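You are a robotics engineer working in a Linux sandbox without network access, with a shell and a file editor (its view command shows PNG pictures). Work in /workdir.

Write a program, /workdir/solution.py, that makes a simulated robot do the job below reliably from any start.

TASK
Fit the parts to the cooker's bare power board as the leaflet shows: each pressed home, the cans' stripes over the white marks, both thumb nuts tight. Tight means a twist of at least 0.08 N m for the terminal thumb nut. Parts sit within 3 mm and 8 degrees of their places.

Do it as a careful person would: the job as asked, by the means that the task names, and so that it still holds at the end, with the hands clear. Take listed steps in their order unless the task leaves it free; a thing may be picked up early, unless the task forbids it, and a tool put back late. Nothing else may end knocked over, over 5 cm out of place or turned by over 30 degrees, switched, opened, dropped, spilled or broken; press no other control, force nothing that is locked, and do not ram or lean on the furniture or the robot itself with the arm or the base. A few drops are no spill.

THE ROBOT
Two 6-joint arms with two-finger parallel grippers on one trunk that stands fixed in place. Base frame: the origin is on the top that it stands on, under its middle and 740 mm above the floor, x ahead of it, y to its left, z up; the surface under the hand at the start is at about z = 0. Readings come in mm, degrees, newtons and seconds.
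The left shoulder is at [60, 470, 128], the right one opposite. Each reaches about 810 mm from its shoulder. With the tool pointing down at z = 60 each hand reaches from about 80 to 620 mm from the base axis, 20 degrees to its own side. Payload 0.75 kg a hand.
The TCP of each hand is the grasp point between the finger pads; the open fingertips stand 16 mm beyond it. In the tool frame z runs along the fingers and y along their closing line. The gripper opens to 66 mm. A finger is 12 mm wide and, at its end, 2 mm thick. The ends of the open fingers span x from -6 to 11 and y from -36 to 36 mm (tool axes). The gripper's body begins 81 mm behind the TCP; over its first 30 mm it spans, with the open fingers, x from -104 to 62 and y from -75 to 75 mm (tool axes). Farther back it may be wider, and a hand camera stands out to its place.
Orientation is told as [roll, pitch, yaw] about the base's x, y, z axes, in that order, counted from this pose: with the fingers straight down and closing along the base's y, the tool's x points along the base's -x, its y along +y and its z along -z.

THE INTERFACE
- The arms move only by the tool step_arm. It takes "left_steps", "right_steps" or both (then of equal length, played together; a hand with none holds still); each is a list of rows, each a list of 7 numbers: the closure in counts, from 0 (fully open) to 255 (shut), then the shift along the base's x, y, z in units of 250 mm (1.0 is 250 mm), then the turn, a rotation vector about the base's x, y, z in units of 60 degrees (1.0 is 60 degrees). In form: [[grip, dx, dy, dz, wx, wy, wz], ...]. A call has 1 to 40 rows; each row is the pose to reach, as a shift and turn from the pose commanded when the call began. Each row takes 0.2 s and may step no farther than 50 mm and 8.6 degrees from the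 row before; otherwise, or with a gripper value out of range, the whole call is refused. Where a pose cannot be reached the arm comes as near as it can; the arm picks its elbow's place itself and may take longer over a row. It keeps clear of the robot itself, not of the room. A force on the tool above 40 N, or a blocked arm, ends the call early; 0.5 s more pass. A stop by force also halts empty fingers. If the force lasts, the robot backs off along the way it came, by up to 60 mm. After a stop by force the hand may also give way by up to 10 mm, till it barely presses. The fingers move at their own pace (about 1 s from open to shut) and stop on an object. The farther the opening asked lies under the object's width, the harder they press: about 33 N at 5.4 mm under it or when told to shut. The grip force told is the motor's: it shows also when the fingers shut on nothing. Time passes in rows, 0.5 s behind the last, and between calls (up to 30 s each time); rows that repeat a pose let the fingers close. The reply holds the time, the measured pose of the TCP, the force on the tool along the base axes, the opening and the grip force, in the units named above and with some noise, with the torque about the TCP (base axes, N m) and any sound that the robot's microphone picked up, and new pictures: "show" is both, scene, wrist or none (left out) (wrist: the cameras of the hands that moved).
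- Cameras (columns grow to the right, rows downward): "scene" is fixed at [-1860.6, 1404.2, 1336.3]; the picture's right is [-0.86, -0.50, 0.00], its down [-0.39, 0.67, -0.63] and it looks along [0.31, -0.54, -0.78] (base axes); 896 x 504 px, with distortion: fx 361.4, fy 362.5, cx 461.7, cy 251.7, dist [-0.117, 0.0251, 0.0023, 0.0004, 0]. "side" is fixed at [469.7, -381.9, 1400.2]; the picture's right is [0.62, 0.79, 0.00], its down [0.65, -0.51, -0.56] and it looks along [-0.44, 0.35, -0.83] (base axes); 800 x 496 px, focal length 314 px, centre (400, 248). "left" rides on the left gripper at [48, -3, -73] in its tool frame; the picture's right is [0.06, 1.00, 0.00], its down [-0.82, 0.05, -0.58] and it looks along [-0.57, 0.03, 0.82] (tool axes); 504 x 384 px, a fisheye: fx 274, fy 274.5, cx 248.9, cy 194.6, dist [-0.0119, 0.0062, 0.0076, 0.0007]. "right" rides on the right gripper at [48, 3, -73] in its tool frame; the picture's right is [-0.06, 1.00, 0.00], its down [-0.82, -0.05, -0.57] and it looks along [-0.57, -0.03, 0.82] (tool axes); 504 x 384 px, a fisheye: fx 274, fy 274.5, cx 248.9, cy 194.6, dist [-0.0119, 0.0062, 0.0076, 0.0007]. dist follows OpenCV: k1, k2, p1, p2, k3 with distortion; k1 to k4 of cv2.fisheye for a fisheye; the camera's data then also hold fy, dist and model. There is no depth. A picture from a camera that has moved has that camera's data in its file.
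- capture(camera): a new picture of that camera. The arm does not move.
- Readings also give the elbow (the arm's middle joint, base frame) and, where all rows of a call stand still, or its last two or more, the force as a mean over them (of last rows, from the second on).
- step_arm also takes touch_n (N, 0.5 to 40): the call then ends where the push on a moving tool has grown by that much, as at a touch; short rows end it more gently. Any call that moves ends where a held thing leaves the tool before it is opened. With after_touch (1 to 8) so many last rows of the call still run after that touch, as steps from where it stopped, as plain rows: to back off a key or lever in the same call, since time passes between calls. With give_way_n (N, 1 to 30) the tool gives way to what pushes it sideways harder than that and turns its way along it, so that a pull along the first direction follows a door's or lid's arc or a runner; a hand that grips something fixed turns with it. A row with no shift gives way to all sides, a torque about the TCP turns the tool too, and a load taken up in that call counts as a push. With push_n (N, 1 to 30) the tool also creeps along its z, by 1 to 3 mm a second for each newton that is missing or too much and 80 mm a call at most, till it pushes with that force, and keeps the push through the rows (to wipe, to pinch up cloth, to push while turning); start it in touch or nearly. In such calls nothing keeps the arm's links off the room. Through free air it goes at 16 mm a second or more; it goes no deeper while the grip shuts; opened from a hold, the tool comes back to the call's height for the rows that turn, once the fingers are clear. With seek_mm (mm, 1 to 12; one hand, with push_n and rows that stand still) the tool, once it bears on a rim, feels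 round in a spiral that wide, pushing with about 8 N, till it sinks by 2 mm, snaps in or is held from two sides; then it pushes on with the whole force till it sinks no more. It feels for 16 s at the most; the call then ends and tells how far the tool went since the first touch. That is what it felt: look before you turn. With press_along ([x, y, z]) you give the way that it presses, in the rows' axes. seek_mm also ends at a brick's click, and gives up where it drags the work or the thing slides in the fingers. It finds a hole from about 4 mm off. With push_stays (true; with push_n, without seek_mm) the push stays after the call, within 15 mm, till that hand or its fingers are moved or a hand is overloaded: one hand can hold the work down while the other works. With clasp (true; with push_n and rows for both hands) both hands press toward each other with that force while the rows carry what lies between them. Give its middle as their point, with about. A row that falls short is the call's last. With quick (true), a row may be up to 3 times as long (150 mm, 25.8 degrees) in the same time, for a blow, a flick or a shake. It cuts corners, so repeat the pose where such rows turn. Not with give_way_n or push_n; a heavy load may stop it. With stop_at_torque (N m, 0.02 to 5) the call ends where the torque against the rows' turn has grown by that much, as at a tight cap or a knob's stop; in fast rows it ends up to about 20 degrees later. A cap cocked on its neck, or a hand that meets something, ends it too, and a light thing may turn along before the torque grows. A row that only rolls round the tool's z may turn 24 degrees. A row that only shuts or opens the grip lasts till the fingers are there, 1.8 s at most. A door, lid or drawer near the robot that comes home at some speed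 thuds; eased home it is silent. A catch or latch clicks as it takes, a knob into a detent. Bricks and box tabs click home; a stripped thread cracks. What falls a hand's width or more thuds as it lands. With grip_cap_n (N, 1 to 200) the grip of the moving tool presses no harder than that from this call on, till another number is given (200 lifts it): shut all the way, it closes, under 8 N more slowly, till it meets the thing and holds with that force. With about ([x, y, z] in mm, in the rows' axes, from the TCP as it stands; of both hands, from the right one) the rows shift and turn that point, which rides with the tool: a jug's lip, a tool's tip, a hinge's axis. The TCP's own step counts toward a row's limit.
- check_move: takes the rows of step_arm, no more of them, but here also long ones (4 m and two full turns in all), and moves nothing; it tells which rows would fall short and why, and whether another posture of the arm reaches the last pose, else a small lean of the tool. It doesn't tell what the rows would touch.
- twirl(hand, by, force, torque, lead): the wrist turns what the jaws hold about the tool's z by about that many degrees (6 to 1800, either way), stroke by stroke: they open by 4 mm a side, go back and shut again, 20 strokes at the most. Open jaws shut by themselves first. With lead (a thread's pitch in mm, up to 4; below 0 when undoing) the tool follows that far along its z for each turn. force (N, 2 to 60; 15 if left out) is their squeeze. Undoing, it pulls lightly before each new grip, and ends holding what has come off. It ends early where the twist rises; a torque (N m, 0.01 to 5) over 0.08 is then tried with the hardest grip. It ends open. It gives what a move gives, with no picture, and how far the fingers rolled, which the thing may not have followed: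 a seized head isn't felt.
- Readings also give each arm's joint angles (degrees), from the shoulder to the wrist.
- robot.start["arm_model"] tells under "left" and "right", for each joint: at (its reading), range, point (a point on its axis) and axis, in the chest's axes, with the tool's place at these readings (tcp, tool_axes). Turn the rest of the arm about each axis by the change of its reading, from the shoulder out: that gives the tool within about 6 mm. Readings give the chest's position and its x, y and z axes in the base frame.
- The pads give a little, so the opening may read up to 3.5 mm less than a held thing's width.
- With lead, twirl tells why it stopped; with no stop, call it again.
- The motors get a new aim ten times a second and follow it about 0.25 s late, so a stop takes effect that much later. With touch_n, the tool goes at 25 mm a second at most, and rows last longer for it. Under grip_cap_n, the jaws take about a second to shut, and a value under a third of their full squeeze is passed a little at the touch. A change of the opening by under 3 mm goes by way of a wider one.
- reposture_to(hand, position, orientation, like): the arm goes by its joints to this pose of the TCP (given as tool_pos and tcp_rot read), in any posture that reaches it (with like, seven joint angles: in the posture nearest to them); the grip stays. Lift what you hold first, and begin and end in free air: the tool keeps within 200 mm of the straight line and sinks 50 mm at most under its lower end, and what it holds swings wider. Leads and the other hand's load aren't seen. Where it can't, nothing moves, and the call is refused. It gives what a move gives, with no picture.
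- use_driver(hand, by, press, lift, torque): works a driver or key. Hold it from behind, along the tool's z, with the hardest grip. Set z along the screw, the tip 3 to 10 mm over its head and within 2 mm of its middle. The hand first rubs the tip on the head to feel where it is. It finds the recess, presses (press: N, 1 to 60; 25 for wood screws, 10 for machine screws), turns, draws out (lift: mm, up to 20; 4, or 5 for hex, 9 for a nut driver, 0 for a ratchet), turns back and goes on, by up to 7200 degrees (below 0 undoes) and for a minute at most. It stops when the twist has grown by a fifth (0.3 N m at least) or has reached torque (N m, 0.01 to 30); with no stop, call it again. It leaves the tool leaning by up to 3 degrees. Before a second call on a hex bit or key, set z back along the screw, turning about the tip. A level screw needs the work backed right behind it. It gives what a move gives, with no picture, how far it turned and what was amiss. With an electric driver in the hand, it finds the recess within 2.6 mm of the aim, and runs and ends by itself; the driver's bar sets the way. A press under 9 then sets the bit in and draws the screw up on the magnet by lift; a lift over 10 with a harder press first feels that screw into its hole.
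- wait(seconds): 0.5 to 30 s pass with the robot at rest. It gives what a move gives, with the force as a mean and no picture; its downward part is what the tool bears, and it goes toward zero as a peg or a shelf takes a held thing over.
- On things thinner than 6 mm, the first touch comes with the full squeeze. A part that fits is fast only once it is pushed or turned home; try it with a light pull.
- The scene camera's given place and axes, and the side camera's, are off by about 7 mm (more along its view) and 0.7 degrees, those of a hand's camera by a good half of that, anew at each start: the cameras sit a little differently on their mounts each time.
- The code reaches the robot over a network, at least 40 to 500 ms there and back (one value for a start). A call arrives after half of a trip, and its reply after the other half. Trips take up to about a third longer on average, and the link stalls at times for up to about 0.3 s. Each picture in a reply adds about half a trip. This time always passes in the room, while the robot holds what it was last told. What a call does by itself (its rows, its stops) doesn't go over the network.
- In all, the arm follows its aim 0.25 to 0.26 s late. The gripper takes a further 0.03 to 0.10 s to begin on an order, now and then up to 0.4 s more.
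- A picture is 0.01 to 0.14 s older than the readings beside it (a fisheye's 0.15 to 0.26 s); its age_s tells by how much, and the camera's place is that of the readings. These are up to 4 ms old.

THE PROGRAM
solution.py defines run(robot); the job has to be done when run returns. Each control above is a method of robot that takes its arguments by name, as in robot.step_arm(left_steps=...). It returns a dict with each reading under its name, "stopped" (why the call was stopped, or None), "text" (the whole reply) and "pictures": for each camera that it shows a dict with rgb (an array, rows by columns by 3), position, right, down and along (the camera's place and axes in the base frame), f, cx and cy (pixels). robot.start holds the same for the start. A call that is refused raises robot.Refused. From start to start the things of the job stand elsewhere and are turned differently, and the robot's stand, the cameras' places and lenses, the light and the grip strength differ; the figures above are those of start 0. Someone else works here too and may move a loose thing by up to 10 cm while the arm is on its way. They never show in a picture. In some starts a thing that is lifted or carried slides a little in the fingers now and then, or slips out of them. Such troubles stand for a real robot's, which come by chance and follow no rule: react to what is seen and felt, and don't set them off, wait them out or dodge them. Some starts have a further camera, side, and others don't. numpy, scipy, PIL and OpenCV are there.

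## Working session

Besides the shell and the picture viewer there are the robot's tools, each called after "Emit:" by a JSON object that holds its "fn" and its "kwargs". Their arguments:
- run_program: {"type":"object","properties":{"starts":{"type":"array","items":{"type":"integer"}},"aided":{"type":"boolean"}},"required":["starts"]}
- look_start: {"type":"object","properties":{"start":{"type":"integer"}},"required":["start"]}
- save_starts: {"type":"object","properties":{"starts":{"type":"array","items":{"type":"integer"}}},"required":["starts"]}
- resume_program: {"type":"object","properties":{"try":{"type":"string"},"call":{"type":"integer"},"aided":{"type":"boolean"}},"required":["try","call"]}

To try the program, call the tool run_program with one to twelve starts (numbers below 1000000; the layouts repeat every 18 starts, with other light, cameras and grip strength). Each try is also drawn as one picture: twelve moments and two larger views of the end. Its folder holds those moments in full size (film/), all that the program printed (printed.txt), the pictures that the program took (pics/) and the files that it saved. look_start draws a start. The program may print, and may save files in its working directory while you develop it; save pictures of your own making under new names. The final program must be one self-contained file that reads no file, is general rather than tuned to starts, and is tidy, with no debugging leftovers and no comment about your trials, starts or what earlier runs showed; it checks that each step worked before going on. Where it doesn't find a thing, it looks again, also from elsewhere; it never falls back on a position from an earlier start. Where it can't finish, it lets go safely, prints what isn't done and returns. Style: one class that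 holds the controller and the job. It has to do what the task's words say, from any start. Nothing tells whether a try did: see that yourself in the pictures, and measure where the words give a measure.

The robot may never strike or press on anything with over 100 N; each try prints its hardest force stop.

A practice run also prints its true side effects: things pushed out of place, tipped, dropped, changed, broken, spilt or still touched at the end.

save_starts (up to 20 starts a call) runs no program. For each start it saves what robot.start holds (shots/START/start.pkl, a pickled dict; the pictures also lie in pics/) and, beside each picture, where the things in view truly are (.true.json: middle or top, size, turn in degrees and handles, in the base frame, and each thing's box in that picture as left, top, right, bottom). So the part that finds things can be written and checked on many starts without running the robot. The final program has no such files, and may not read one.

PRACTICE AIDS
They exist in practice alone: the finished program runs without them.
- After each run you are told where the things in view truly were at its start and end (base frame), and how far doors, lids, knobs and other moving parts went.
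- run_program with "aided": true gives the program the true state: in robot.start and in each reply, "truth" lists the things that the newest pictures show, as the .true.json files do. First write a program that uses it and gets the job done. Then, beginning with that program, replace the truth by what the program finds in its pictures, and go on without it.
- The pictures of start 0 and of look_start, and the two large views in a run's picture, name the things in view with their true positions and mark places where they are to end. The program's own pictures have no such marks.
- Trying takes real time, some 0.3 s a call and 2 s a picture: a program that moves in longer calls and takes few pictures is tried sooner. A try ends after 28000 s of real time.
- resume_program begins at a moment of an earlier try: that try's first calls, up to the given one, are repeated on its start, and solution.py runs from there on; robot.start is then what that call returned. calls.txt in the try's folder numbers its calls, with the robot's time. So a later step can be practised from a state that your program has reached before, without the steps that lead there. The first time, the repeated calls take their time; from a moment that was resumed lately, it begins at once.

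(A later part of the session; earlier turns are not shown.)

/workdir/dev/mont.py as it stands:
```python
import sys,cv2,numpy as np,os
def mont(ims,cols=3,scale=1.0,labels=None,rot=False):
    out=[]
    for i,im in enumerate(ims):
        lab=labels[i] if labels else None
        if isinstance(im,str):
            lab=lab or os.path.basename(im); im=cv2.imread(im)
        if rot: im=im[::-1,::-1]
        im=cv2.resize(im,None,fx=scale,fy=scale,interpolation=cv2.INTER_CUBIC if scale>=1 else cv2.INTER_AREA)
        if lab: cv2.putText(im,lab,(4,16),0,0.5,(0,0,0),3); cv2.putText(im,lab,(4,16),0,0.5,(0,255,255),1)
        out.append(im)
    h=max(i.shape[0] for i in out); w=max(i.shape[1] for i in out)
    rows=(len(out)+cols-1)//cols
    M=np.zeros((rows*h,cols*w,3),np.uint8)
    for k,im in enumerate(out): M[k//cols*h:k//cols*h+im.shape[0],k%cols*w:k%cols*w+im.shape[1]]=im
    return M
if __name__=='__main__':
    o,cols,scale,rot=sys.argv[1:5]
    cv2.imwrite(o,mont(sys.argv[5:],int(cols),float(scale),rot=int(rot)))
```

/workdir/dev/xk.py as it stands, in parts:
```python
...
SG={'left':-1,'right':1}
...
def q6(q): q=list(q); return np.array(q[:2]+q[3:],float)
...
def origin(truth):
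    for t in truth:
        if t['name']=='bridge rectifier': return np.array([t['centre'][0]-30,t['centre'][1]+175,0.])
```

Emit:
{"fn": "run_program", "kwargs": {"starts": [9,8,0], "aided": true}}

```text
start 9: the program ran to its end; ended at 363 s after 113 calls; force stops 0; side effects: none; picture: runs/003_start9/film.png
truly, at the start (base frame, mm): power transistor middle [228.0, -250.0, 29.0], turned -90.0 degrees; bridge rectifier middle [338.0, -190.0, 29.0], turned -90.0 degrees; finned heat sink middle [471.0, 213.0, 13.0], turned -87.0 degrees; black box capacitor middle [485.0, -15.0, 9.0], turned -137.0 degrees; blue box capacitor middle [134.0, 174.0, 7.0], turned 16.0 degrees; ring choke middle [283.0, -366.0, 7.0], turned 45.0 degrees; yellow box capacitor middle [459.0, -296.0, 14.0], turned -134.0 degrees; disc varistor middle [283.0, 225.0, 27.0], turned -90.0 degrees; brown can capacitor middle [465.0, -161.0, 8.0], turned 85.0 degrees; small transformer middle [183.0, 246.0, 24.0], turned -14.0 degrees; blue can capacitor middle [205.0, 122.0, 20.0], turned -5.0 degrees; blue can capacitor middle [200.0, 83.0, 18.0], turned 0.0 degrees; round buzzer middle [282.0, 272.0, 21.0], turned 171.0 degrees; spring clip middle [194.0, -35.0, 26.0], turned -90.0 degrees; spring clip middle [194.0, -85.0, 26.0], turned -90.0 degrees; terminal thumb nut middle [245.0, 221.0, 27.0], turned 7.0 degrees
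truly, at the end (base frame, mm): power transistor middle [228.0, -250.0, 29.0], turned -90.0 degrees; bridge rectifier middle [338.0, -190.0, 29.0], turned -90.0 degrees; finned heat sink middle [471.0, 213.0, 13.0], turned -87.0 degrees; black box capacitor middle [485.0, -15.0, 9.0], turned -137.0 degrees; blue box capacitor middle [134.0, 174.0, 7.0], turned 16.0 degrees; ring choke middle [283.0, -366.0, 7.0], turned 45.0 degrees; yellow box capacitor middle [459.0, -296.0, 14.0], turned -134.0 degrees; disc varistor middle [283.0, 225.0, 27.0], turned -90.0 degrees; brown can capacitor middle [465.0, -161.0, 8.0], turned 85.0 degrees; small transformer middle [183.0, 246.0, 24.0], turned -14.0 degrees; blue can capacitor middle [205.0, 122.0, 20.0], turned -5.0 degrees; blue can capacitor middle [200.0, 83.0, 18.0], turned 0.0 degrees; round buzzer middle [282.0, 272.0, 21.0], turned 171.0 degrees; spring clip middle [194.0, -35.0, 26.0], turned -90.0 degrees; spring clip middle [194.0, -85.0, 26.0], turned -90.0 degrees; terminal thumb nut middle [245.0, 221.0, 27.0], turned 7.0 degrees
l right cmd [ 223.8 -118.1  100.2] [  0.   -4.4 124.4] got [223.7, -118.7, 94.2] [2.9, -4.2, 124.4] F [6.99, 11.74, -0.06] op 66.1 0.1 t 315.7 wall 2.2 []
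99 cal right cmd [203.6   6.  148.7] [ -3.1  -9.9 -27.1] got [203.7, 4.1, 149.2] [-3.0, -10.8, -26.4] F [-3.9, -20.3, -6.1] op 66.1 0.0 t 320.6 wall 3.0 []
100 cal right cmd [197.7  14.6 152.1] [  0.  -11.9 -43.2] got [198.1, 12.8, 151.8] [0.1, -13.0, -42.9] F [-3.95, -21.69, -6.5] op 66.1 0.0 t 322.3 wall 1.6 []
101 cal right cmd [311.1  -2.7 118.8] [  3.7   0.4 109.4] got [308.7, -4.5, 119.0] [5.3, 0.7, 109.3] F [-10.6, -17.4, -4.3] op 66.1 0.1 t 327.3 wall 2.4 []
102 cal right cmd [351.7 -15.4 109.2] [  0.   -6.8 162.4] got [348.9, -19.1, 109.7] [2.2, -7.8, 162.4] F [-13.61, -18.27, -3.74] op 66.1 0.0 t 330.1 wall 2.1 []
103 cal right cmd [ 322.  -114.7  157.7] [  0.   16.2 100.3] got [323.9, -114.0, 145.2] [2.8, 17.1, 101.0] F [10.8, 15.61, 1.24] op 66.1 0.0 t 333.4 wall 3.0 []
104 cal right cmd [ 348.4 -102.5   97.5] [ 0.   2.8 24. ] got [346.2, -104.1, 84.9] [-0.2, 4.4, 24.5] F [9.97, 12.99, 0.02] op 66.1 0.1 t 337.0 wall 2.8 []
105 cal right cmd [337.5  10.8 108.1] [  0.   -5.6 -48.4] got [336.9, 7.7, 107.0] [0.0, -6.4, -48.3] F [-11.55, -22.5, -5.26] op 66.1 0.0 t 340.5 wall 2.5 []
106 cal right cmd [251.7 -89.1 108.2] [ 0.  18.9 76.7] got [253.0, -89.3, 96.9] [1.3, 20.5, 76.5] F [8.4, 16.21, -1.06] op 66.1 0.0 t 345.2 wall 3.4 []
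107 cal right cmd [364.1 -92.6 102. ] [ -0.   13.8 115.4] got [360.8, -95.9, 104.3] [2.2, 13.5, 115.8] F [-10.21, -14.27, -1.62] op 66.1 0.0 t 347.7 wall 2.0 []
108 cal right cmd [282.1  31.1  95.3] [  0.  -15.8 124. ] got [281.5, 26.0, 94.8] [2.0, -15.5, 123.6] F [-9.05, -16.21, -1.58] op 66.1 0.0 t 349.9 wall 1.9 []
109 cal right cmd [186.7 -24.1 134.8] [ -0.  -15.6  38.7] got [187.2, -24.5, 123.1] [-0.5, -14.3, 39.1] F [4.11, 15.83, 1.35] op 66.1 0.1 t 353.8 wall 2.6 []
110 cal right cmd [244.4   2.  153.4] [-0.  14.7 28.5] got [243.0, 0.4, 154.3] [0.1, 14.4, 28.1] F [-8.2, -17.07, -4.76] op 66.1 0.2 t 356.3 wall 2.1 []
111 cal right cmd [ 261.9 -113.9  151.3] [-0.   4.2 38.7] got [260.9, -112.4, 146.0] [0.1, 6.0, 38.7] F [7.02, 13.78, 2.32] op 66.1 0.0 t 358.6 wall 1.7 []
112  right cmd [ 261.9 -143.9  191.3] [-0.   4.2 38.7] got [262.3, -141.2, 186.8] [0.4, 5.5, 38.7] F [6.65, 11.66, 1.62] op 66.1 0.1 t 360.2 wall 0.7 []
113  right cmd [ 300. -380.  250.] [ 0.  0. 20.] got [303.6, -376.2, 253.0] [1.0, 0.5, 20.2] F [9.59, 4.05, 4.16] op 66.1 0.1 t 363.0 wall 1.3 []

start 8: the program ran to its end; ended at 339 s after 115 calls; force stops 0; side effects: none; picture: runs/003_start8/film.png
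truly, at the start (base frame, mm): power transistor middle [178.0, -200.0, 29.0], turned -90.0 degrees; bridge rectifier middle [288.0, -140.0, 29.0], turned -90.0 degrees; finned heat sink middle [121.0, 222.0, 21.0], turned 88.0 degrees; black box capacitor middle [427.0, 100.0, 17.0], turned -99.0 degrees; blue box capacitor middle [326.0, 324.0, 19.0], turned -169.0 degrees; ring choke middle [73.0, -344.0, 15.0], turned 137.0 degrees; yellow box capacitor middle [427.0, -175.0, 7.0], turned -80.0 degrees; disc varistor middle [233.0, 275.0, 27.0], turned -90.0 degrees; brown can capacitor middle [412.0, -6.0, 8.0], turned -144.0 degrees; small transformer middle [206.0, 375.0, 12.0], turned -59.0 degrees; blue can capacitor middle [183.0, 238.0, 28.0], turned -60.0 degrees; round buzzer middle [419.0, -105.0, 7.0], turned -175.0 degrees; spring clip middle [144.0, 15.0, 26.0], turned -90.0 degrees; spring clip middle [144.0, -35.0, 26.0], turned -90.0 degrees; terminal thumb nut middle [367.0, 219.0, 27.0], turned 180.0 degrees; terminal thumb nut middle [217.0, -223.0, 27.0], turned 159.0 degrees
truly, at the end (base frame, mm): power transistor middle [178.0, -200.0, 29.0], turned -90.0 degrees; bridge rectifier middle [288.0, -140.0, 29.0], turned -90.0 degrees; finned heat sink middle [121.0, 222.0, 21.0], turned 88.0 degrees; black box capacitor middle [427.0, 100.0, 17.0], turned -99.0 degrees; blue box capacitor middle [326.0, 324.0, 19.0], turned -169.0 degrees; ring choke middle [73.0, -344.0, 15.0], turned 137.0 degrees; yellow box capacitor middle [427.0, -175.0, 7.0], turned -80.0 degrees; disc varistor middle [233.0, 275.0, 27.0], turned -90.0 degrees; brown can capacitor middle [412.0, -6.0, 8.0], turned -144.0 degrees; small transformer middle [206.0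, 375.0, 12.0], turned -59.0 degrees; blue can capacitor middle [183.0, 238.0, 28.0], turned -60.0 degrees; blue can capacitor middle [54.0, -146.0, 6.0], turned -104.0 degrees; round buzzer middle [419.0, -105.0, 7.0], turned -175.0 degrees; spring clip middle [144.0, 15.0, 26.0], turned -90.0 degrees; spring clip middle [144.0, -35.0, 26.0], turned -90.0 degrees; terminal thumb nut middle [217.0, -223.0, 27.0], turned 159.0 degrees
1.9 []
100 cal right cmd [151.1  15.1 140.9] [ 0.  15.8 -2.2] got [152.4, 11.6, 141.5] [-0.3, 15.1, -2.8] F [-5.08, -17.03, -4.75] op 66.0 0.0 t 295.2 wall 1.9 []
101 cal right cmd [295.4   5.  155. ] [  0.   -9.  148.9] got [291.7, 2.7, 153.6] [2.2, -9.7, 148.4] F [-6.9, -13.5, -3.5] op 66.0 0.0 t 299.8 wall 4.0 []
102 cal right cmd [295.4   5.  155. ] [  0.   -9.  148.9] got [292.0, 2.7, 153.6] [2.1, -9.6, 148.6] F [-8.81, -14.97, -4.5] op 66.0 0.1 t 301.0 wall 1.3 []
103 cal right cmd [176.5 -66.  100.2] [  0.   -4.4 133. ] got [178.0, -69.2, 90.8] [2.7, -4.0, 132.7] F [5.33, 13.21, 0.04] op 66.0 0.1 t 303.2 wall 2.1 []
104 cal right cmd [150.9  50.  148.2] [ -4.   -9.  -12.3] got [151.4, 47.2, 147.2] [-4.3, -9.5, -11.8] F [-2.8, -24.2, -8.0] op 66.0 0.1 t 307.9 wall 3.2 []
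105 cal right cmd [141.7  57.3 152.1] [  0.  -11.9 -35.7] got [142.1, 55.2, 150.7] [-0.1, -13.0, -35.4] F [-1.61, -26.56, -7.55] op 66.0 0.1 t 309.7 wall 2.1 []
106 cal right cmd [260.5  48.1 118.7] [  3.6   0.4 116.5] got [258.8, 46.3, 116.6] [5.1, 0.5, 116.3] F [-1.5, -3.1, 1.3] op 66.0 0.0 t 314.5 wall 2.7 []
107 cal right cmd [302.6  38.3 109.2] [  0.   -6.8 169.4] got [301.4, 36.4, 108.1] [2.2, -7.6, 169.1] F [-7.1, -12.56, -1.56] op 66.0 0.1 t 317.1 wall 2.4 []
108 cal right cmd [272.9 -64.5 157.7] [  0.   16.2 108.9] got [274.0, -65.2, 145.5] [2.7, 17.1, 109.4] F [8.23, 18.58, 2.73] op 66.0 0.1 t 320.1 wall 2.5 []
109 cal right cmd [299.2 -54.   97.5] [-0.   2.8 32.3] got [296.4, -55.7, 84.8] [-0.5, 4.3, 32.4] F [9.18, 16.32, 0.85] op 66.0 0.0 t 323.5 wall 2.9 []
110 cal right cmd [201.  -39.  108.2] [ 0.  18.9 85.3] got [201.2, -42.9, 108.8] [1.4, 18.9, 85.1] F [-5.05, -18.03, -3.63] op 66.0 0.0 t 326.3 wall 2.0 []
111 cal right cmd [314.1 -42.6 102. ] [  0.   13.8 123.5] got [310.0, -46.9, 102.8] [2.2, 13.6, 123.7] F [-8.43, -16.28, -2.51] op 66.0 0.0 t 328.5 wall 1.9 []
112 cal right cmd [235.1  83.4  95.3] [  0.  -15.8 130.2] got [236.2, 77.0, 93.6] [2.1, -15.5, 129.6] F [-8.68, -20.43, -2.96] op 66.0 0.1 t 330.5 wall 1.8 []
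113 cal right cmd [142.1  19.9 134.8] [ -0.  -15.6  45.4] got [142.2, 18.2, 121.4] [-0.7, -14.2, 45.8] F [2.14, 16.98, 1.55] op 66.0 0.2 t 334.1 wall 2.6 []
114  right cmd [142.1 -10.1 174.8] [ -0.  -15.6  45.4] got [140.9, -9.0, 163.5] [-0.4, -14.7, 45.6] F [1.64, 13.93, 1.01] op 66.0 0.1 t 335.5 wall 1.0 []
115  right cmd [ 300. -380.  250.] [ 0.  0. 20.] got [301.1, -376.9, 251.5] [0.8, 0.0, 20.0] F [8.55, 4.2, 4.49] op 66.0 0.1 t 339.3 wall 2.1 []

start 0: the program ran to its end; ended at 363 s after 114 calls; force stops 0; side effects: none; picture: runs/003_start0/film.png
truly, at the start (base frame, mm): power transistor middle [178.0, -250.0, 29.0], turned -90.0 degrees; bridge rectifier middle [288.0, -190.0, 29.0], turned -90.0 degrees; finned heat sink middle [161.0, 297.0, 20.0], turned -141.0 degrees; black box capacitor middle [373.0, -355.0, 9.0], turned -104.0 degrees; blue box capacitor middle [120.0, 218.0, 19.0], turned -24.0 degrees; ring choke middle [282.0, -327.0, 13.0], turned 90.0 degrees; yellow box capacitor middle [130.0, -331.0, 13.0], turned 115.0 degrees; disc varistor middle [233.0, 225.0, 27.0], turned -90.0 degrees; brown can capacitor middle [444.0, 7.0, 8.0], turned 1.0 degrees; blue can capacitor middle [216.0, -149.0, 18.0], turned 112.0 degrees; blue can capacitor middle [230.0, -338.0, 6.0], turned -101.0 degrees; round buzzer middle [437.0, -121.0, 7.0], turned -75.0 degrees; spring clip middle [144.0, -35.0, 26.0], turned -90.0 degrees; spring clip middle [144.0, -85.0, 26.0], turned -90.0 degrees; terminal thumb nut middle [225.0, 191.0, 27.0], turned -56.0 degrees; terminal thumb nut middle [355.0, -175.0, 27.0], turned -96.0 degrees
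truly, at the end (base frame, mm): power transistor middle [178.0, -250.0, 29.0], turned -90.0 degrees; bridge rectifier middle [288.0, -190.0, 29.0], turned -90.0 degrees; finned heat sink middle [161.0, 297.0, 20.0], turned -141.0 degrees; black box capacitor middle [373.0, -355.0, 9.0], turned -104.0 degrees; blue box capacitor middle [120.0, 218.0, 19.0], turned -24.0 degrees; ring choke middle [282.0, -327.0, 13.0], turned 90.0 degrees; yellow box capacitor middle [130.0, -331.0, 13.0], turned 115.0 degrees; disc varistor middle [233.0, 225.0, 27.0], turned -90.0 degrees; brown can capacitor middle [444.0, 7.0, 8.0], turned 1.0 degrees; small transformer middle [104.0, 85.0, 12.0], turned -95.0 degrees; blue can capacitor middle [216.0, -149.0, 18.0], turned 112.0 degrees; blue can capacitor middle [230.0, -338.0, 6.0], turned -101.0 degrees; round buzzer middle [437.0, -121.0, 7.0], turned -75.0 degrees; spring clip middle [144.0, -35.0, 26.0], turned -90.0 degrees; spring clip middle [144.0, -85.0, 26.0], turned -90.0 degrees; terminal thumb nut middle [225.0, 191.0, 27.0], turned -56.0 degrees
9 cal right cmd [ 176.  -116.5  100.2] [  0.   -4.4 131.3] got [174.4, -119.4, 96.6] [2.9, -4.3, 131.4] F [4.85, 11.02, -0.32] op 66.1 0.0 t 315.7 wall 2.2 []
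100 cal right cmd [151.2  -3.2 146.8] [ -4.1  -8.8 -14.3] got [150.8, -6.8, 148.3] [-4.2, -9.4, -13.7] F [-0.3, -16.2, -4.0] op 66.1 0.0 t 320.5 wall 3.0 []
101 cal right cmd [143.    9.1 152.1] [  0.  -11.9 -37.4] got [142.2, 6.3, 153.6] [-0.1, -12.8, -37.0] F [-1.01, -17.15, -4.57] op 66.1 0.2 t 322.4 wall 2.0 []
102 cal right cmd [260.2  -2.1 118.8] [  3.8   0.5 114.6] got [257.7, -6.3, 119.8] [5.3, 0.7, 114.5] F [-6.6, -15.1, -2.0] op 66.1 0.0 t 327.2 wall 2.8 []
103 cal right cmd [302.4 -12.9 109.2] [  0.   -6.8 167.3] got [301.0, -16.2, 109.5] [1.8, -7.6, 167.0] F [-9.44, -14.59, -1.8] op 66.1 0.0 t 329.9 wall 2.5 []
104 cal right cmd [ 272.5 -114.6  157.7] [  0.   16.2 105.8] got [272.8, -112.8, 147.6] [2.4, 16.8, 106.4] F [7.39, 13.88, 0.13] op 66.1 0.0 t 333.2 wall 2.6 []
105 cal right cmd [ 298.8 -103.4   97.5] [-0.   2.8 29. ] got [296.9, -106.0, 88.7] [-0.4, 4.2, 29.7] F [7.29, 11.98, 0.13] op 66.1 0.0 t 336.8 wall 2.9 []
106 cal right cmd [285.8   9.2 108.1] [  0.   -5.6 -43.8] got [285.0, 5.8, 110.2] [-0.2, -6.3, -43.6] F [-7.28, -17.65, -3.61] op 66.1 0.0 t 340.2 wall 2.7 []
107 cal right cmd [201.2 -89.  108.2] [-0.  18.9 83.1] got [201.3, -90.2, 98.6] [0.8, 20.1, 82.7] F [5.29, 14.23, -2.0] op 66.1 0.0 t 345.0 wall 3.3 []
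108 cal right cmd [314.1 -92.6 102. ] [ -0.   13.8 120.3] got [310.3, -96.0, 102.8] [1.5, 13.4, 120.2] F [-5.08, -8.34, 0.22] op 66.1 0.0 t 347.4 wall 2.2 []
109 cal right cmd [234.5  32.9  95.3] [  0.  -15.8 128.9] got [232.5, 26.5, 95.3] [1.7, -15.9, 128.7] F [-6.04, -13.5, -0.65] op 66.1 0.0 t 349.6 wall 1.9 []
110 cal right cmd [140.9 -28.9 134.8] [  0.  -15.6  44. ] got [140.3, -29.4, 125.2] [-1.0, -14.4, 44.6] F [1.98, 13.95, 0.25] op 66.1 0.0 t 353.4 wall 2.8 []
111 cal right cmd [194.9   1.3 153.4] [-0.  14.7 33.8] got [193.1, -0.2, 153.3] [0.2, 14.2, 33.6] F [-6.05, -16.31, -4.55] op 66.1 0.0 t 355.9 wall 2.1 []
112 cal right cmd [ 214.  -116.3  151.3] [ 0.   4.2 44.6] got [212.7, -114.2, 144.9] [-0.1, 5.9, 44.4] F [4.97, 12.27, 1.2] op 66.1 0.0 t 358.1 wall 2.2 []
113  right cmd [ 214.  -146.3  191.3] [ 0.   4.2 44.6] got [214.4, -141.7, 185.6] [0.0, 5.1, 44.4] F [4.6, 10.85, 0.69] op 66.1 0.0 t 359.7 wall 0.9 []
114  right cmd [ 300. -380.  250.] [ 0.  0. 20.] got [303.2, -377.9, 251.2] [0.8, 0.2, 20.0] F [9.0, 4.04, 3.76] op 66.1 0.1 t 362.4 wall 1.5 []
```

```bash
cd /workdir/runs/003_start9/pics; ls *_left.png | wc -l; python3 /workdir/dev/mont.py /tmp/m.png 4 1 1 $(ls *_left.png | sed -n '2,5p;22,37p')
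```

```text
46
```

View /tmp/m.png

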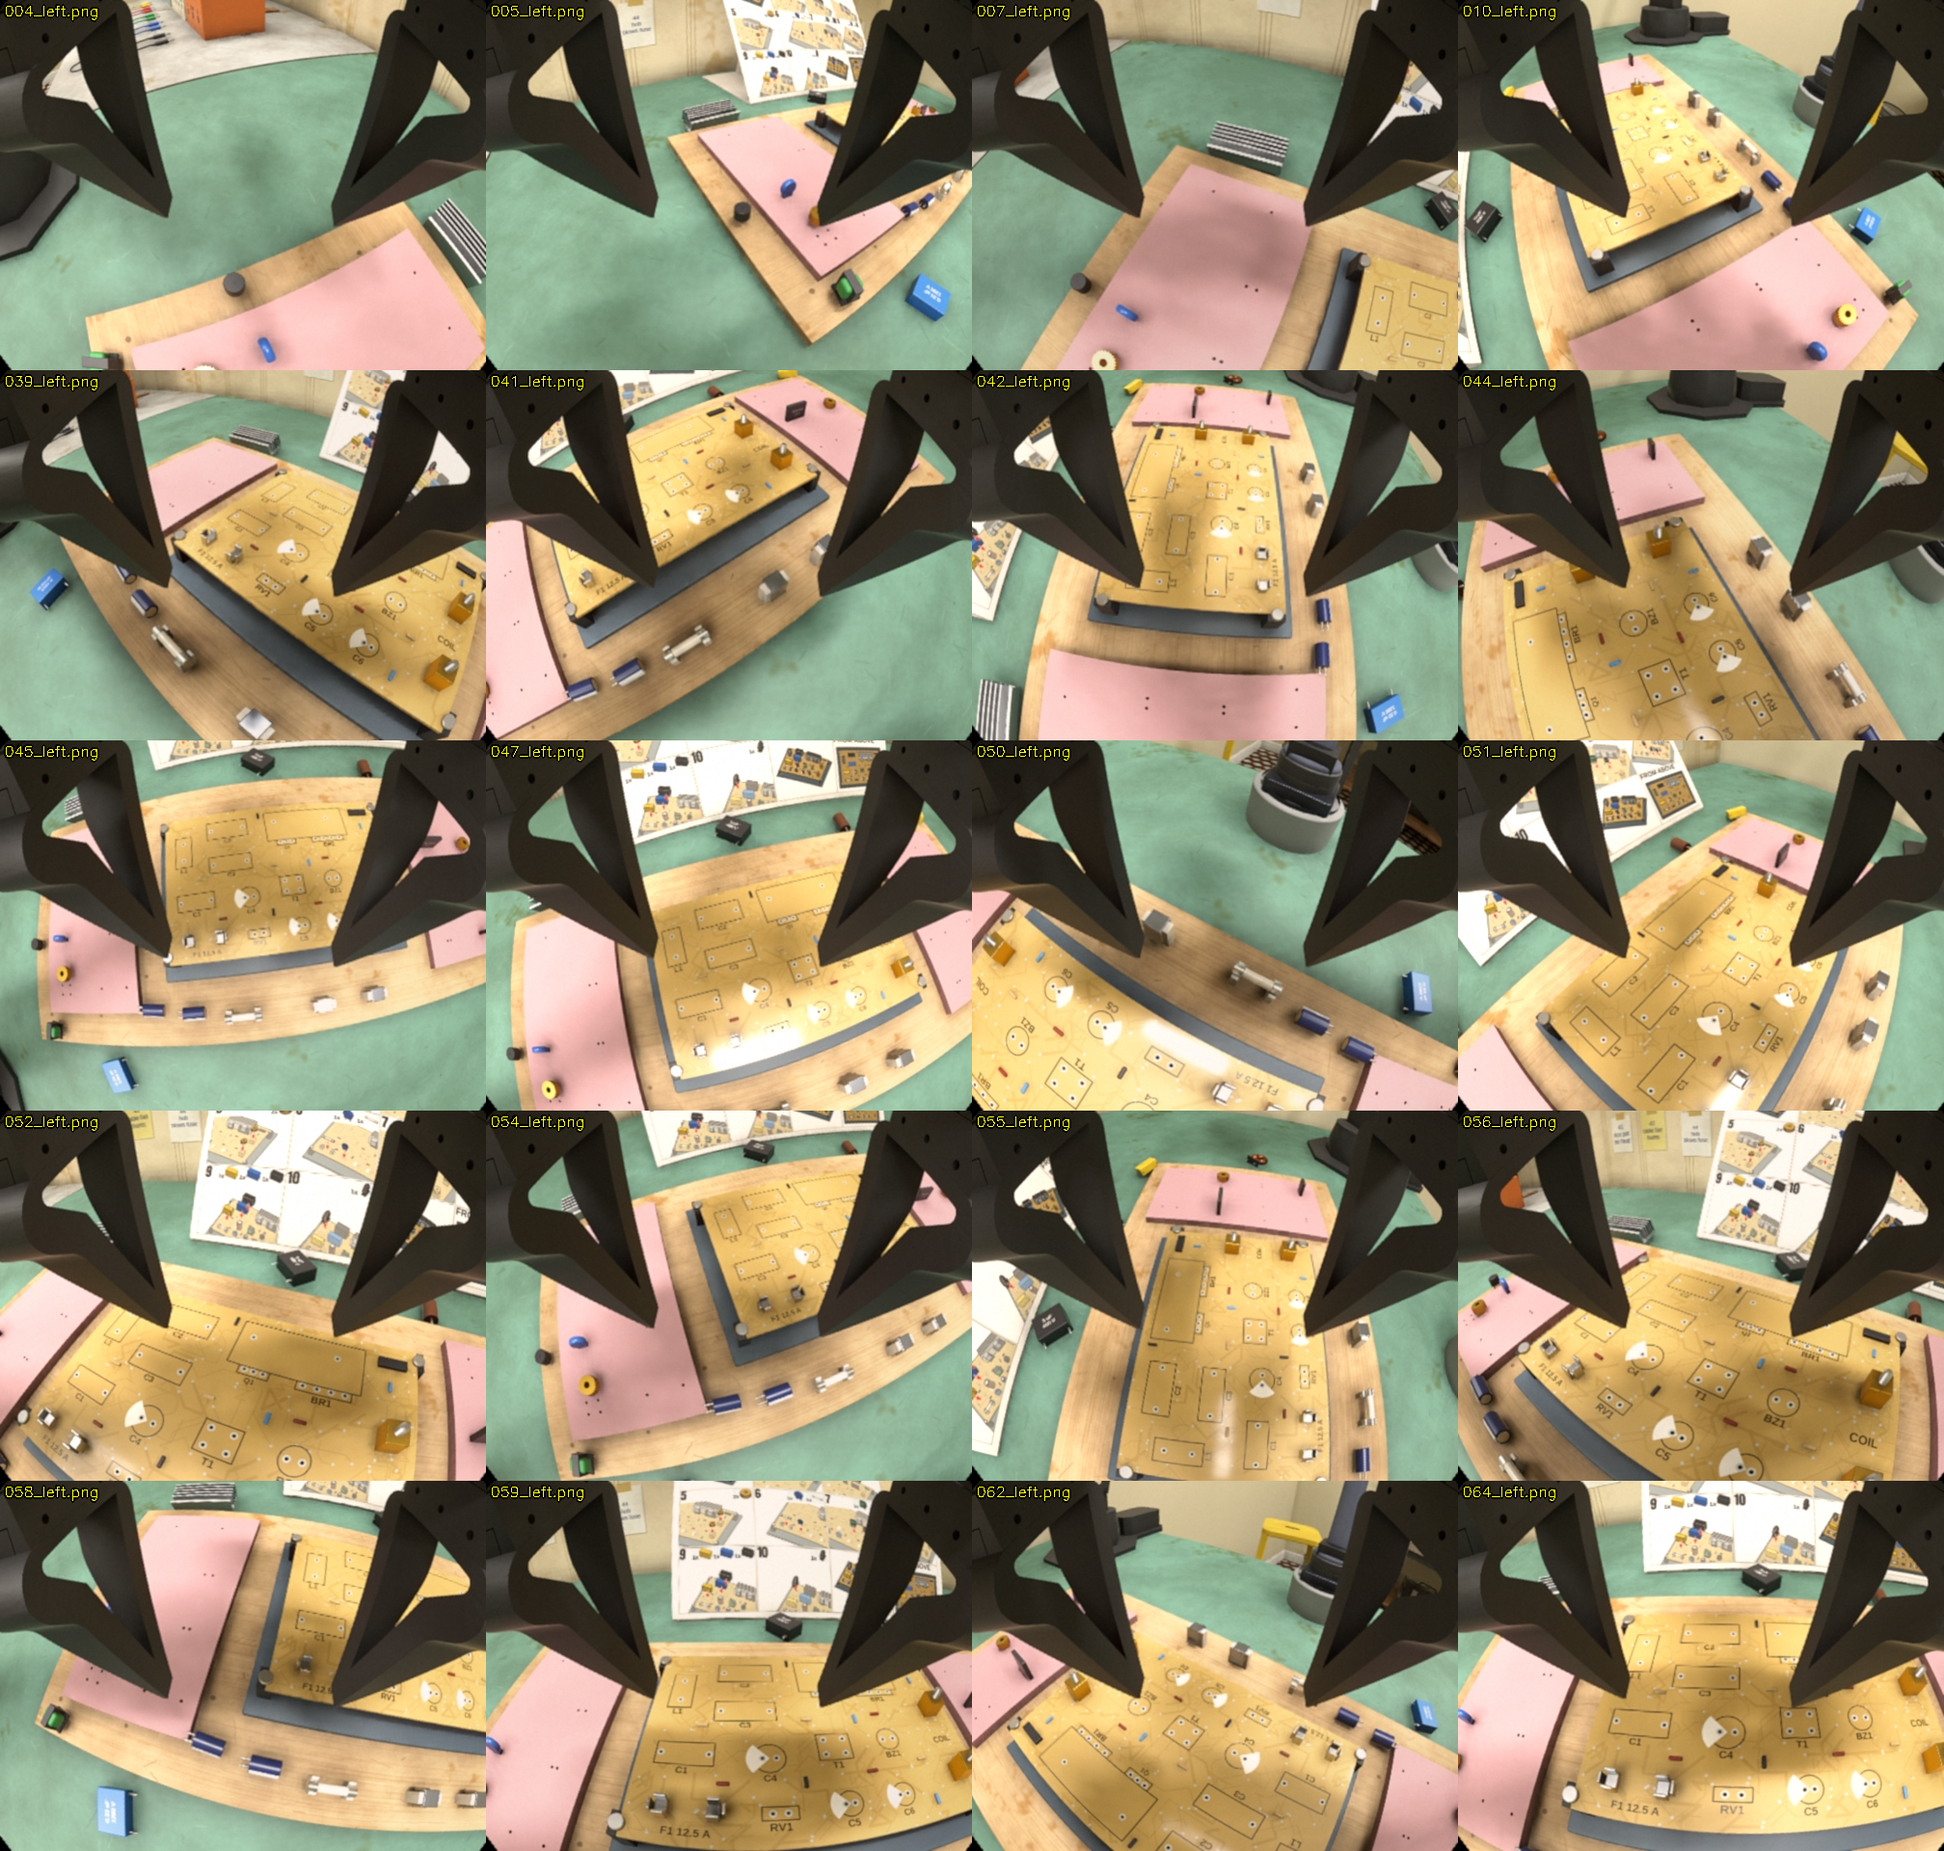

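```bash
cd /workdir; cat > dev/xv.py <<'EOF'
import sys; sys.path.insert(0,'/workdir/dev')
from xk import *
import cv2
F=np.array([274,274.5]); CC=np.array([248.9,194.6]); K=np.array([-0.0119,0.0062,0.0076,0.0007])
def proj(P,CC=CC,F=F):
    r=np.hypot(P[...,0],P[...,1])+1e-12; th=np.arctan2(r,P[...,2]); t2=th*th
    td=th*(1+t2*(K[0]+t2*(K[1]+t2*(K[2]+t2*K[3]))))
    return P[...,:2]*(td/r)[...,None]*F+CC
def unproj(uv):
    m=(np.asarray(uv,float)-CC)/F; td=np.linalg.norm(m,axis=-1)+1e-12; th=td.copy()
    for _ in range(8): t2=th*th; th=td/(1+t2*(K[0]+t2*(K[1]+t2*(K[2]+t2*K[3]))))
    return np.concatenate([m*(np.sin(th)/td)[...,None],np.cos(th)[...,None]],-1)
def views(run,name='log.pkl'):
    L=pickle.load(open(f'/workdir/runs/{run}/{name}','rb')); V=[]
    for i,o in enumerate(L):
        for h,p in o['pictures'].items():
            if h in SG:
                R=np.c_[p['right'],p['down'],p['along']]; R=Rot.from_matrix(R).as_matrix()
                V.append(dict(h=h,img=np.ascontiguousarray(p['rgb'][...,::-1]),R=R,p=np.array(p['position']),q=q6(o[h+'_joint angles']),o=o,i=i))
    return L,V
def fmask(V,h):
    a=np.array([v['img'].max(2) for v in V if v['h']==h]); m=(np.percentile(a,80,axis=0)<90).astype(np.uint8)
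    return cv2.dilate(m,np.ones((7,7),np.uint8))
def ortho(img,R,p,z,xr,yr,res,interp=cv2.INTER_LINEAR):
    """rows: -x, cols: -y"""
    xs=np.arange(xr[1],xr[0],-res); ys=np.arange(yr[1],yr[0],-res)
    P=np.stack(np.broadcast_arrays(xs[:,None],ys[None],np.array(float(z))),-1)
    Pc=(P-p)@R; uv=proj(Pc).astype(np.float32); uv[Pc[...,2]<1]=-10
    return cv2.remap(img,uv[...,0],uv[...,1],interp),uv,P
EOF
cat > dev/sfm.py <<'EOF'
from xv import *
import scipy.sparse as sp, scipy.sparse.linalg as spl
run=sys.argv[1]
L,V=views(run); O=origin(L[0]['truth']); M={h:fmask(V,h) for h in SG}
sift=cv2.SIFT_create(1500,contrastThreshold=0.012)
for v in V:
    c=v['p']; 
    g=cv2.cvtColor(v['img'],cv2.COLOR_BGR2GRAY)
    im,uv,P=ortho(g,v['R'],v['p'],25,(c[0]-300,c[0]+300),(c[1]-300,c[1]+300),0.7,cv2.INTER_CUBIC)
    m=cv2.remap(1-M[v['h']],uv[...,0],uv[...,1],cv2.INTER_NEAREST)
    m&=(np.linalg.norm(P-c,axis=-1)<2*(c[2]-25)); m=cv2.erode(m,np.ones((9,9),np.uint8))
    kp,de=sift.detectAndCompute(im,m)
    pt=np.float32([k.pt for k in kp])-0.25; sz=np.array([k.size for k in kp]); ok=sz<10
    pt=pt[ok]; v['de']=de[ok]; v['uv']=cv2.remap(uv,pt[None,:,0],pt[None,:,1],cv2.INTER_LINEAR)[0].astype(float)
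    v['X']=cv2.remap(P.astype(np.float32),pt[None,:,0],pt[None,:,1],cv2.INTER_LINEAR)[0]; v['ray']=unproj(v['uv'])
par={}
def find(a):
    while par.setdefault(a,a)!=a: par[a]=par[par[a]]; a=par[a]
    return a
for i,a in enumerate(V):
    for j,b in enumerate(V[:i]):
        d=(a['de']**2).sum(1)[:,None]+(b['de']**2).sum(1)[None]-2*a['de']@b['de'].T
        far=np.linalg.norm(a['X'][:,None]-b['X'][None],axis=-1)>70
        d[far]+=1e5
        if d.shape[1]<3: continue
        o=np.argpartition(d,1,axis=1)[:,:2]; r=np.arange(len(d)); ok=(d[r,o[:,0]]<0.55*d[r,o[:,1]])&(d[r,o[:,0]]<5e4)
        ia=r[ok]; ib=o[ok,0]
        if len(ia)<15: continue
        E,inl=cv2.findEssentialMat(a['ray'][ia,:2]/a['ray'][ia,2:],b['ray'][ib,:2]/b['ray'][ib,2:],np.eye(3),cv2.RANSAC,0.99,0.003)
        if inl is None or inl.sum()<14: continue
        for x,y,k in zip(ia,ib,inl[:,0]):
            if k: par[find((i,x))]=find((j,y))
T={}
for a in list(par): T.setdefault(find(a),[]).append(a)
T=[t for t in T.values() if len(t)>=3 and len({i for i,_ in t})>=0.8*len(t)]
ci=np.array([i for t in T for i,_ in t]); pi=np.array([k for k,t in enumerate(T) for _ in t]); uv=np.array([V[i]['uv'][x] for t in T for i,x in t])
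X=np.array([np.median([V[i]['X'][x] for i,x in t],0) for t in T]).astype(float)
print(len(T),len(ci),np.bincount(ci,minlength=len(V)))
R=np.array([v['R'] for v in V]); p=np.array([v['p'] for v in V]); R_0=R.copy(); p_0=p.copy(); n=len(V)
def skew(v):
    S=np.zeros(v.shape+(3,)); S[...,0,1]=-v[...,2];S[...,0,2]=v[...,1];S[...,1,0]=v[...,2];S[...,1,2]=-v[...,0];S[...,2,0]=-v[...,1];S[...,2,1]=v[...,0]; return S
for it,sc in enumerate([30,20,10,5,3,2,1,1,.5,.5,.3,.3,.3,.3,.3,.3]):
    Pc=np.einsum('nij,ni->nj',R[ci],X[pi]-p[ci]); u=proj(Pc); r=u-uv
    J=np.stack([(proj(Pc+e*1e-3)-u)/1e-3 for e in np.eye(3)],-1)
    e=np.linalg.norm(r,axis=1); w=1/np.sqrt(1+(e/sc)**2)/sc
    JX=J@R[ci].transpose(0,2,1); Jw=J@skew(Pc)
    A=np.concatenate([Jw,-JX,JX],2)*w[:,None,None]
    cols=np.concatenate([ci[:,None]*6+np.arange(6),6*n+pi[:,None]*3+np.arange(3)],1)
    A=sp.csr_matrix((A.ravel(),(np.repeat(np.arange(2*len(ci)),9),np.repeat(cols,2,0).ravel())),shape=(2*len(ci),6*n+3*len(X)))
    pw=np.r_[np.tile([1/.1]*3+[1/30]*3,n),np.tile([1e-3,1e-3,1/300],len(X))]**2
    pr=np.r_[np.c_[Rot.from_matrix(R_0.transpose(0,2,1)@R).as_rotvec(),p-p_0].ravel(),((X-[0,0,20])*[0,0,1]).ravel()]
    H=(A.T@A+sp.diags(pw)).tocsc(); g=A.T@(r*w[:,None]).ravel()+pw*pr
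    dx=-spl.spsolve(H,g,permc_spec='MMD_AT_PLUS_A')
    dc=dx[:6*n].reshape(n,6); R=R@Rot.from_rotvec(dc[:,:3]).as_matrix(); p=p+dc[:,3:]; X=X+dx[6*n:].reshape(-1,3)
print('med err',np.median(e))
pickle.dump(dict(R=R,p=p,X=X,ci=ci,pi=pi,uv=uv,e=e),open(f'/workdir/runs/{run}/sfm.pkl','wb'))
for i,v in enumerate(V): print(i,v['h'],(ci==i).sum(),Rot.from_matrix(R[i]@v['R'].T).as_rotvec(degrees=True).round(1),(p[i]-v['p']).round(1),v['q'])
EOF
cd dev; time python3 sfm.py 003_start9
```

```text
2315 13167 [146 133  13  23  97 142 218 104 312 144  53 168  11  40 300 195  98  57
 175   9 123 259 182 120 216 164 280 280 108 246 136 187 246 180 192 193
 235 178  94  38 223 323  71 204 235 238  50 145  72  32 141 126 100   0
 136 138 187  23  55  65  71 157  33  47 181 104 200 101 133  85 150 240
 149 101 154 169 180 141 169 179  41 204  93 218 106 129 189 174  55 156
 205 194]
med err 0.18583957639731788
0 right 146 [-0.8 -0.6  0.1] [-2.2 -1.5  1.3] [50.7 10.2 76.6  0.  93.9 50.6]
1 left 133 [ 1.3  1.3 -0.6] [-4.3  3.3 -6. ] [ 60.3  17.4  57.    0.  106.2  60.2]
2 left 13 [1.  1.4 0.3] [-5.5 -8.2 -6.5] [ 43.8  -5.  117.8  -5.3  67.7 110.5]
3 left 23 [1.4 1.3 0.4] [-4.4 -1.2 -8.8] [ 50.2 -34.7 143.5  -6.3  54.   21.9]
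4 left 97 [1.  1.4 0.2] [-5.7 -0.9 -5. ] [49.5  9.5 97.3 -5.2 71.  73.3]
5 left 142 [ 0.7  1.5 -0.5] [ 5.2  1.6 -5.5] [ 48.5  15.2  88.1   7.6  76.8 -77.4]
6 left 218 [-0.5  0.9 -1.1] [-6.  -1.8 -0.2] [33.7 20.  81.2 27.7 78.5 86.7]
7 left 104 [1.4 1.8 1.1] [ 3.7  1.2 -1.8] [ 54.8  23.5  80.2 -23.6  92.1 -58.5]
8 left 312 [ 0.7  1.4 -0.6] [-2.2  2.8 -2.3] [56.  23.5 71.3  9.2 91.5 59.3]
9 left 144 [ 0.6  1.3 -0.3] [-1.3  5.4 -5.4] [ 44.4  15.4  92.3   5.7  58.4 -15.1]
10 left 53 [0.6 2.1 0.7] [-0.   0.8 -2.1] [ 42.2  11.7  91.7 -13.8  95.4 -43.7]
11 left 168 [1.7 1.8 0.8] [ 4.7 -0.  -4.7] [ 58.4  11.3  88.4 -18.3  92.1 -66.7]
12 left 11 [1.3 1.4 0.6] [-5.9 -3.4 -6.2] [ 48.5   2.5 112.  -11.6  65.   84.1]
13 left 40 [ 1.4  1.1 -0.2] [-4.4 -3.7 -8.1] [ 68.3 -23.8 121.2   3.   82.3  92.9]
14 left 300 [ 0.7  1.4 -0.8] [ 1.9  4.5 -1.4] [ 60.4  32.2  55.8  15.2 107.4  45. ]
15 left 195 [-0.1  1.5 -0.9] [-0.4  2.6 -0.3] [50.5 23.3 75.7 22.9 98.9 54.5]
16 left 98 [1.3 1.6 0. ] [ 2.9  1.7 -4.9] [ 63.2  -5.1 103.1  -1.8  92.7 -17.6]
17 left 57 [ 0.1  1.4 -0.8] [-3.4 -1.4 -3. ] [ 49.9  -8.8 108.8  19.8  94.3  54.4]
18 left 175 [1.3 2.  0.4] [ 5.4  2.6 -2.5] [ 57.7  30.8  56.  -17.3 106.2 -58.8]
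19 left 9 [ 0.9  1.6 -0. ] [ 2.  -1.6 -7.4] [ 51.3 -28.2 139.1   4.   67.3 -38.3]
20 left 123 [ 0.5  1.7 -0.6] [ 5.3  0.  -4.8] [  42.6   34.7   57.7    5.9   92.6 -116.8]
21 left 259 [1.2 1.8 0. ] [ 5.6  4.1 -1.9] [ 62.2  30.6  61.2  -5.5 105.  -25.3]
22 left 182 [1.8 0.9 0.1] [ 1.4  0.1 -6.8] [ 74.2  35.4  61.6  -7.8  86.7 115.4]
23 left 120 [ 1.6  1.  -0.2] [ 5.1  5.2 -3.8] [74.4 32.9 64.7  2.2 86.1 37.2]
24 left 216 [ 1.1  1.6 -0.2] [ 5.1  4.5 -3.6] [ 58.1  21.6  77.8   0.1  85.4 -31.7]
25 left 164 [ 1.4  1.1 -0.6] [10.9  5.4 -4.4] [ 67.1  45.   43.6   4.4  90.  -50.7]
26 left 280 [ 0.7  1.3 -1. ] [ 2.5  5.3 -1.4] [ 62.5  39.5  45.7  16.6 107.5  57.7]
27 left 280 [ 1.2  1.5 -0.5] [ 0.3  5.6 -2.5] [60.7 36.2 50.9  3.9 98.4 43.5]
28 left 108 [1.9 1.  0.1] [12.   0.5 -5.5] [ 74.7  32.6  68.5  -4.5  83.7 -79.6]
29 left 246 [ 1.5  1.1 -0.1] [ 3.3  6.9 -5.3] [62.8 25.7 74.4 -0.6 69.9  6.2]
30 left 136 [1.7 1.2 0.2] [-0.6  3.5 -5.3] [ 66.4  48.9  37.2 -13.8  92.3  83.7]
31 left 187 [ 1.1  1.3 -0.2] [ 0.2  3.1 -3.5] [63.5 16.7 85.9  4.4 83.2 42.4]
32 left 246 [ 1.2  1.4 -0.5] [ 5.9  7.  -3.4] [ 59.5  38.4  48.6   1.6  93.1 -28. ]
33 left 180 [1.9 1.1 0.6] [ 1.   2.1 -6.6] [ 72.1  46.3  44.8 -19.2  92.   99.4]
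34 left 192 [ 0.8  1.3 -0.4] [-0.7  0.7 -3. ] [61.6 17.8 90.8 10.  75.9 70.9]
35 left 193 [2.  0.7 0.7] [ 0.2  3.8 -7.3] [ 69.8  25.3  79.2 -18.1  69.5  74. ]
36 left 235 [ 1.1  1.3 -0.7] [ 9.7  1.9 -5.1] [ 59.3  39.7  50.3   9.4  91.9 -89.9]
37 left 178 [1.6 1.1 0.2] [-0.2  3.4 -4.5] [65.6 32.3 69.  -6.9 77.6 68.9]
38 left 94 [ 1.4  1.1 -0.2] [ 1.4  1.7 -4.5] [71.  13.5 92.1  5.6 78.4 59.2]
39 left 38 [1.8 0.8 0.2] [ 4.6  4.  -6.2] [ 69.4   4.  112.9   0.7  52.    2.1]
40 left 223 [ 0.2  1.  -1. ] [ 0.   1.4 -1.8] [58.9 26.4 75.3 27.4 80.3 82.9]
41 left 323 [1.9 1.2 0.4] [ 0.1  1.  -7.3] [ 73.3  46.1  37.4 -18.8 103.1 108.2]
42 left 71 [1.7 0.7 0.1] [ 6.4  5.9 -5.3] [75.9 27.8 79.  -2.3 68.7 24.5]
43 left 204 [ 1.1  1.1 -0.7] [ 4.2  5.6 -1.5] [68.2 48.  40.2  9.8 99.5 50.4]
44 left 235 [1.8 0.8 0.1] [ 3.8  6.7 -5.3] [72.6 43.  50.1 -8.4 80.6 47.2]
45 left 238 [2.2 0.8 1. ] [ 9.8 -0.9 -5. ] [ 72.4  21.8  85.9 -21.3  75.1 -89.2]
46 left 50 [ 1.9  0.6 -0.3] [ 5.1  5.7 -6.8] [82.4 36.1 48.  -2.8 93.8 61. ]
47 right 145 [-0.3 -1.   0.2] [-2.5 -2.6  2.5] [ 57.6  -4.5 112.7  -0.2  72.9 -88.9]
48 right 72 [-0.7 -0.6  0.2] [-2.  -2.6  3. ] [ 43.9  -5.5 116.9  14.7  56.9 -46.3]
49 right 32 [-1.  -1.1  0.2] [-3.1  6.8  3.6] [ 30.3   9.6  84.1  -7.3  98.8 -36. ]
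50 right 141 [-0.2 -1.1  0.1] [-4.4 -4.7  2.7] [ 73.6  13.7  95.1 -12.3  71.2 -93.7]
51 right 126 [-0.6 -0.6 -0. ] [-4.6 -1.   3.5] [ 53.2  33.5  55.2 -11.9  95.7 109.3]
52 right 100 [-0.8 -0.9  0.2] [ 0.9 -0.5  1.3] [ 52.9 -15.4 120.9   0.7  76.6  -0.9]
53 right 0 [0. 0. 0.] [0. 0. 0.] [  -0.5   -7.3  120.1   17.6   73.6 -107.3]
54 right 136 [-0.8 -0.6  0.2] [ 1.4 -2.7  0.7] [ 57.2  -9.5 115.   -0.2  75.6  63.5]
55 right 138 [-0.5 -0.7 -0. ] [-4.1  0.8  3.8] [ 48.7  25.6  73.9 -16.7  88.4 115.4]
56 right 187 [-0.7 -0.8  0.1] [-1.  -5.9 -0.5] [ 76.2  14.9  79.1  -2.6  88.6 119.7]
57 right 23 [-0.7 -1.5  0.1] [ 0.7 -3.4 -1.1] [ 85.   -7.4 127.3 -16.1  69.3 124.2]
58 right 55 [-0.7 -0.9  0.1] [ 0.9 -3.2 -1.3] [ 71.2 -19.1 121.8  -5.8  76.2  70.5]
59 right 65 [-0.7 -1.2  0.2] [-4.1  5.9  4.6] [ 38.9  17.7  90.8 -16.8  84.7 -54.2]
60 right 71 [-0.8 -0.6  0.3] [ 3.2 -2.9  0.8] [ 57.6 -12.5 124.9   3.9  70.7  56.2]
61 right 157 [-0.9 -0.4  0.3] [ 1.4 -1.5  1.5] [38.6  8.3 94.1 15.3 88.3 53.5]
62 right 33 [-0.5 -1.1  0.1] [ 1.3 -2.5 -2. ] [ 66.2 -34.2 138.4 -11.   72.2  72.9]
63 right 47 [-0.6 -0.6  0.2] [-0.6 -3.1  1. ] [ 50.1 -23.1 132.6   1.   52.9  -0.5]
64 right 181 [-0.9 -0.8  0.2] [-1.2  0.6  3.2] [49.  24.9 71.   3.3 95.3 12.4]
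65 right 104 [-1.  -0.4  0.4] [ 2.2 -0.2  2. ] [ 44.6  -5.9 118.3   4.4  74.4  30.1]
66 right 200 [-0.7 -1.4  0.1] [-5.5  2.   1.3] [ 63.2  26.3  59.2 -12.4 112.4 -39.4]
67 right 101 [-0.5 -0.8  0.2] [-2.4 -2.2  4.5] [  50.6   21.2   79.4    8.7   87.8 -118.4]
68 right 133 [-0.6 -0.9  0. ] [-2.9 -5.5  1. ] [ 76.9  21.4  82.  -14.4  71.4  70. ]
69 right 85 [-0.3 -0.9  0.1] [-4.9 -3.4  4. ] [  60.3   26.3   73.1   -0.2   82.5 -110.1]
70 right 150 [-0.8 -0.7  0.1] [-0.  -4.2  1.3] [71.7 10.1 98.8 -4.8 69.1 57.7]
71 right 240 [-1.  -0.5  0.3] [-0.5 -1.1  3. ] [45.5 30.5 62.6 11.1 97.7 45. ]
72 right 149 [-0.8 -1.   0.1] [-1.  -4.3  1.5] [72.9 23.2 78.4 -0.3 78.  23.6]
73 right 101 [-0.6 -0.7  0.2] [-0.7 -2.9  3.9] [  46.3   11.5   97.    17.8   78.3 -105.1]
74 right 154 [-0.6 -0.9  0.1] [-4.1 -2.6  4.3] [ 56.1  27.6  71.3   4.6  79.5 -51.7]
75 right 169 [-0.7 -0.9  0.1] [-2.8 -4.9  3.2] [ 63.8  22.5  84.1   3.4  63.8 -10.7]
76 right 180 [-0.5 -1.3  0.1] [-5.9 -2.3  2.8] [ 72.2  31.6  63.   -9.5  92.3 -62.6]
77 right 141 [-0.7 -0.6  0.2] [-1.1 -4.5  2.2] [61.8 20.5 87.7 -1.1 73.3 90. ]
78 right 169 [-0.9 -0.6  0.3] [ 1.2 -5.8  0.5] [65.4 22.1 77.1 14.8 84.7 73.5]
79 right 179 [-0.5 -0.9  0.1] [-4.3 -2.7  4.3] [ 52.6  31.1  59.4   9.6  91.3 -89.1]
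80 right 41 [-0.3 -1.   0.3] [-1.3 -3.9  2.4] [ 62.4  10.6 102.7   5.4  67.4 -64.2]
81 right 204 [-0.6 -0.9 -0. ] [-2.9 -5.4  0.3] [ 78.4  35.9  52.2 -11.2  98.5 120.2]
82 right 93 [-0.5 -0.9  0.1] [-4.5 -2.7  5.2] [  54.8   43.7   45.6    6.8   95.1 -107.4]
83 right 218 [-0.7 -1.2  0.2] [-4.4  1.8  3.1] [ 57.8  27.9  67.8  -9.7  98.8 -43.1]
84 right 106 [-0.9 -0.8  0.3] [-1.4 -1.1  3.8] [51.2 27.3 78.8  1.8 78.  26.2]
85 right 129 [-0.6 -0.7  0. ] [-4.1 -4.2  3.2] [ 62.1  47.   39.9  -6.   95.3 109.9]
86 right 189 [-0.8 -1.2  0.3] [-1.2  0.8  2.5] [ 64.5  30.8  73.   -2.9  96.6 -11.6]
87 right 174 [-0.5 -1.2  0.1] [-5.5  1.2  4.5] [ 55.6  32.9  66.6 -10.6  89.3 -59. ]
88 right 55 [-0.6 -0.9  0.1] [-3.3 -5.4  3.9] [ 60.6  36.6  62.3  15.1  76.3 -66.3]
89 right 156 [-0.6 -0.8  0.1] [-1.9 -6.2  1. ] [ 78.1  15.4  91.  -10.5  63.1  42.8]
90 right 205 [-1.  -1.   0.2] [-0.8 -2.7  1.3] [ 65.3  42.1  40.9   9.2 108.3  39.2]
91 right 194 [-0.8 -0.9  0.2] [-0.7 -1.8  2. ] [59.6 14.9 86.2  2.3 84.5 20.5]
real	6m57.440s
user	10m59.998s
sys	0m5.648s
```

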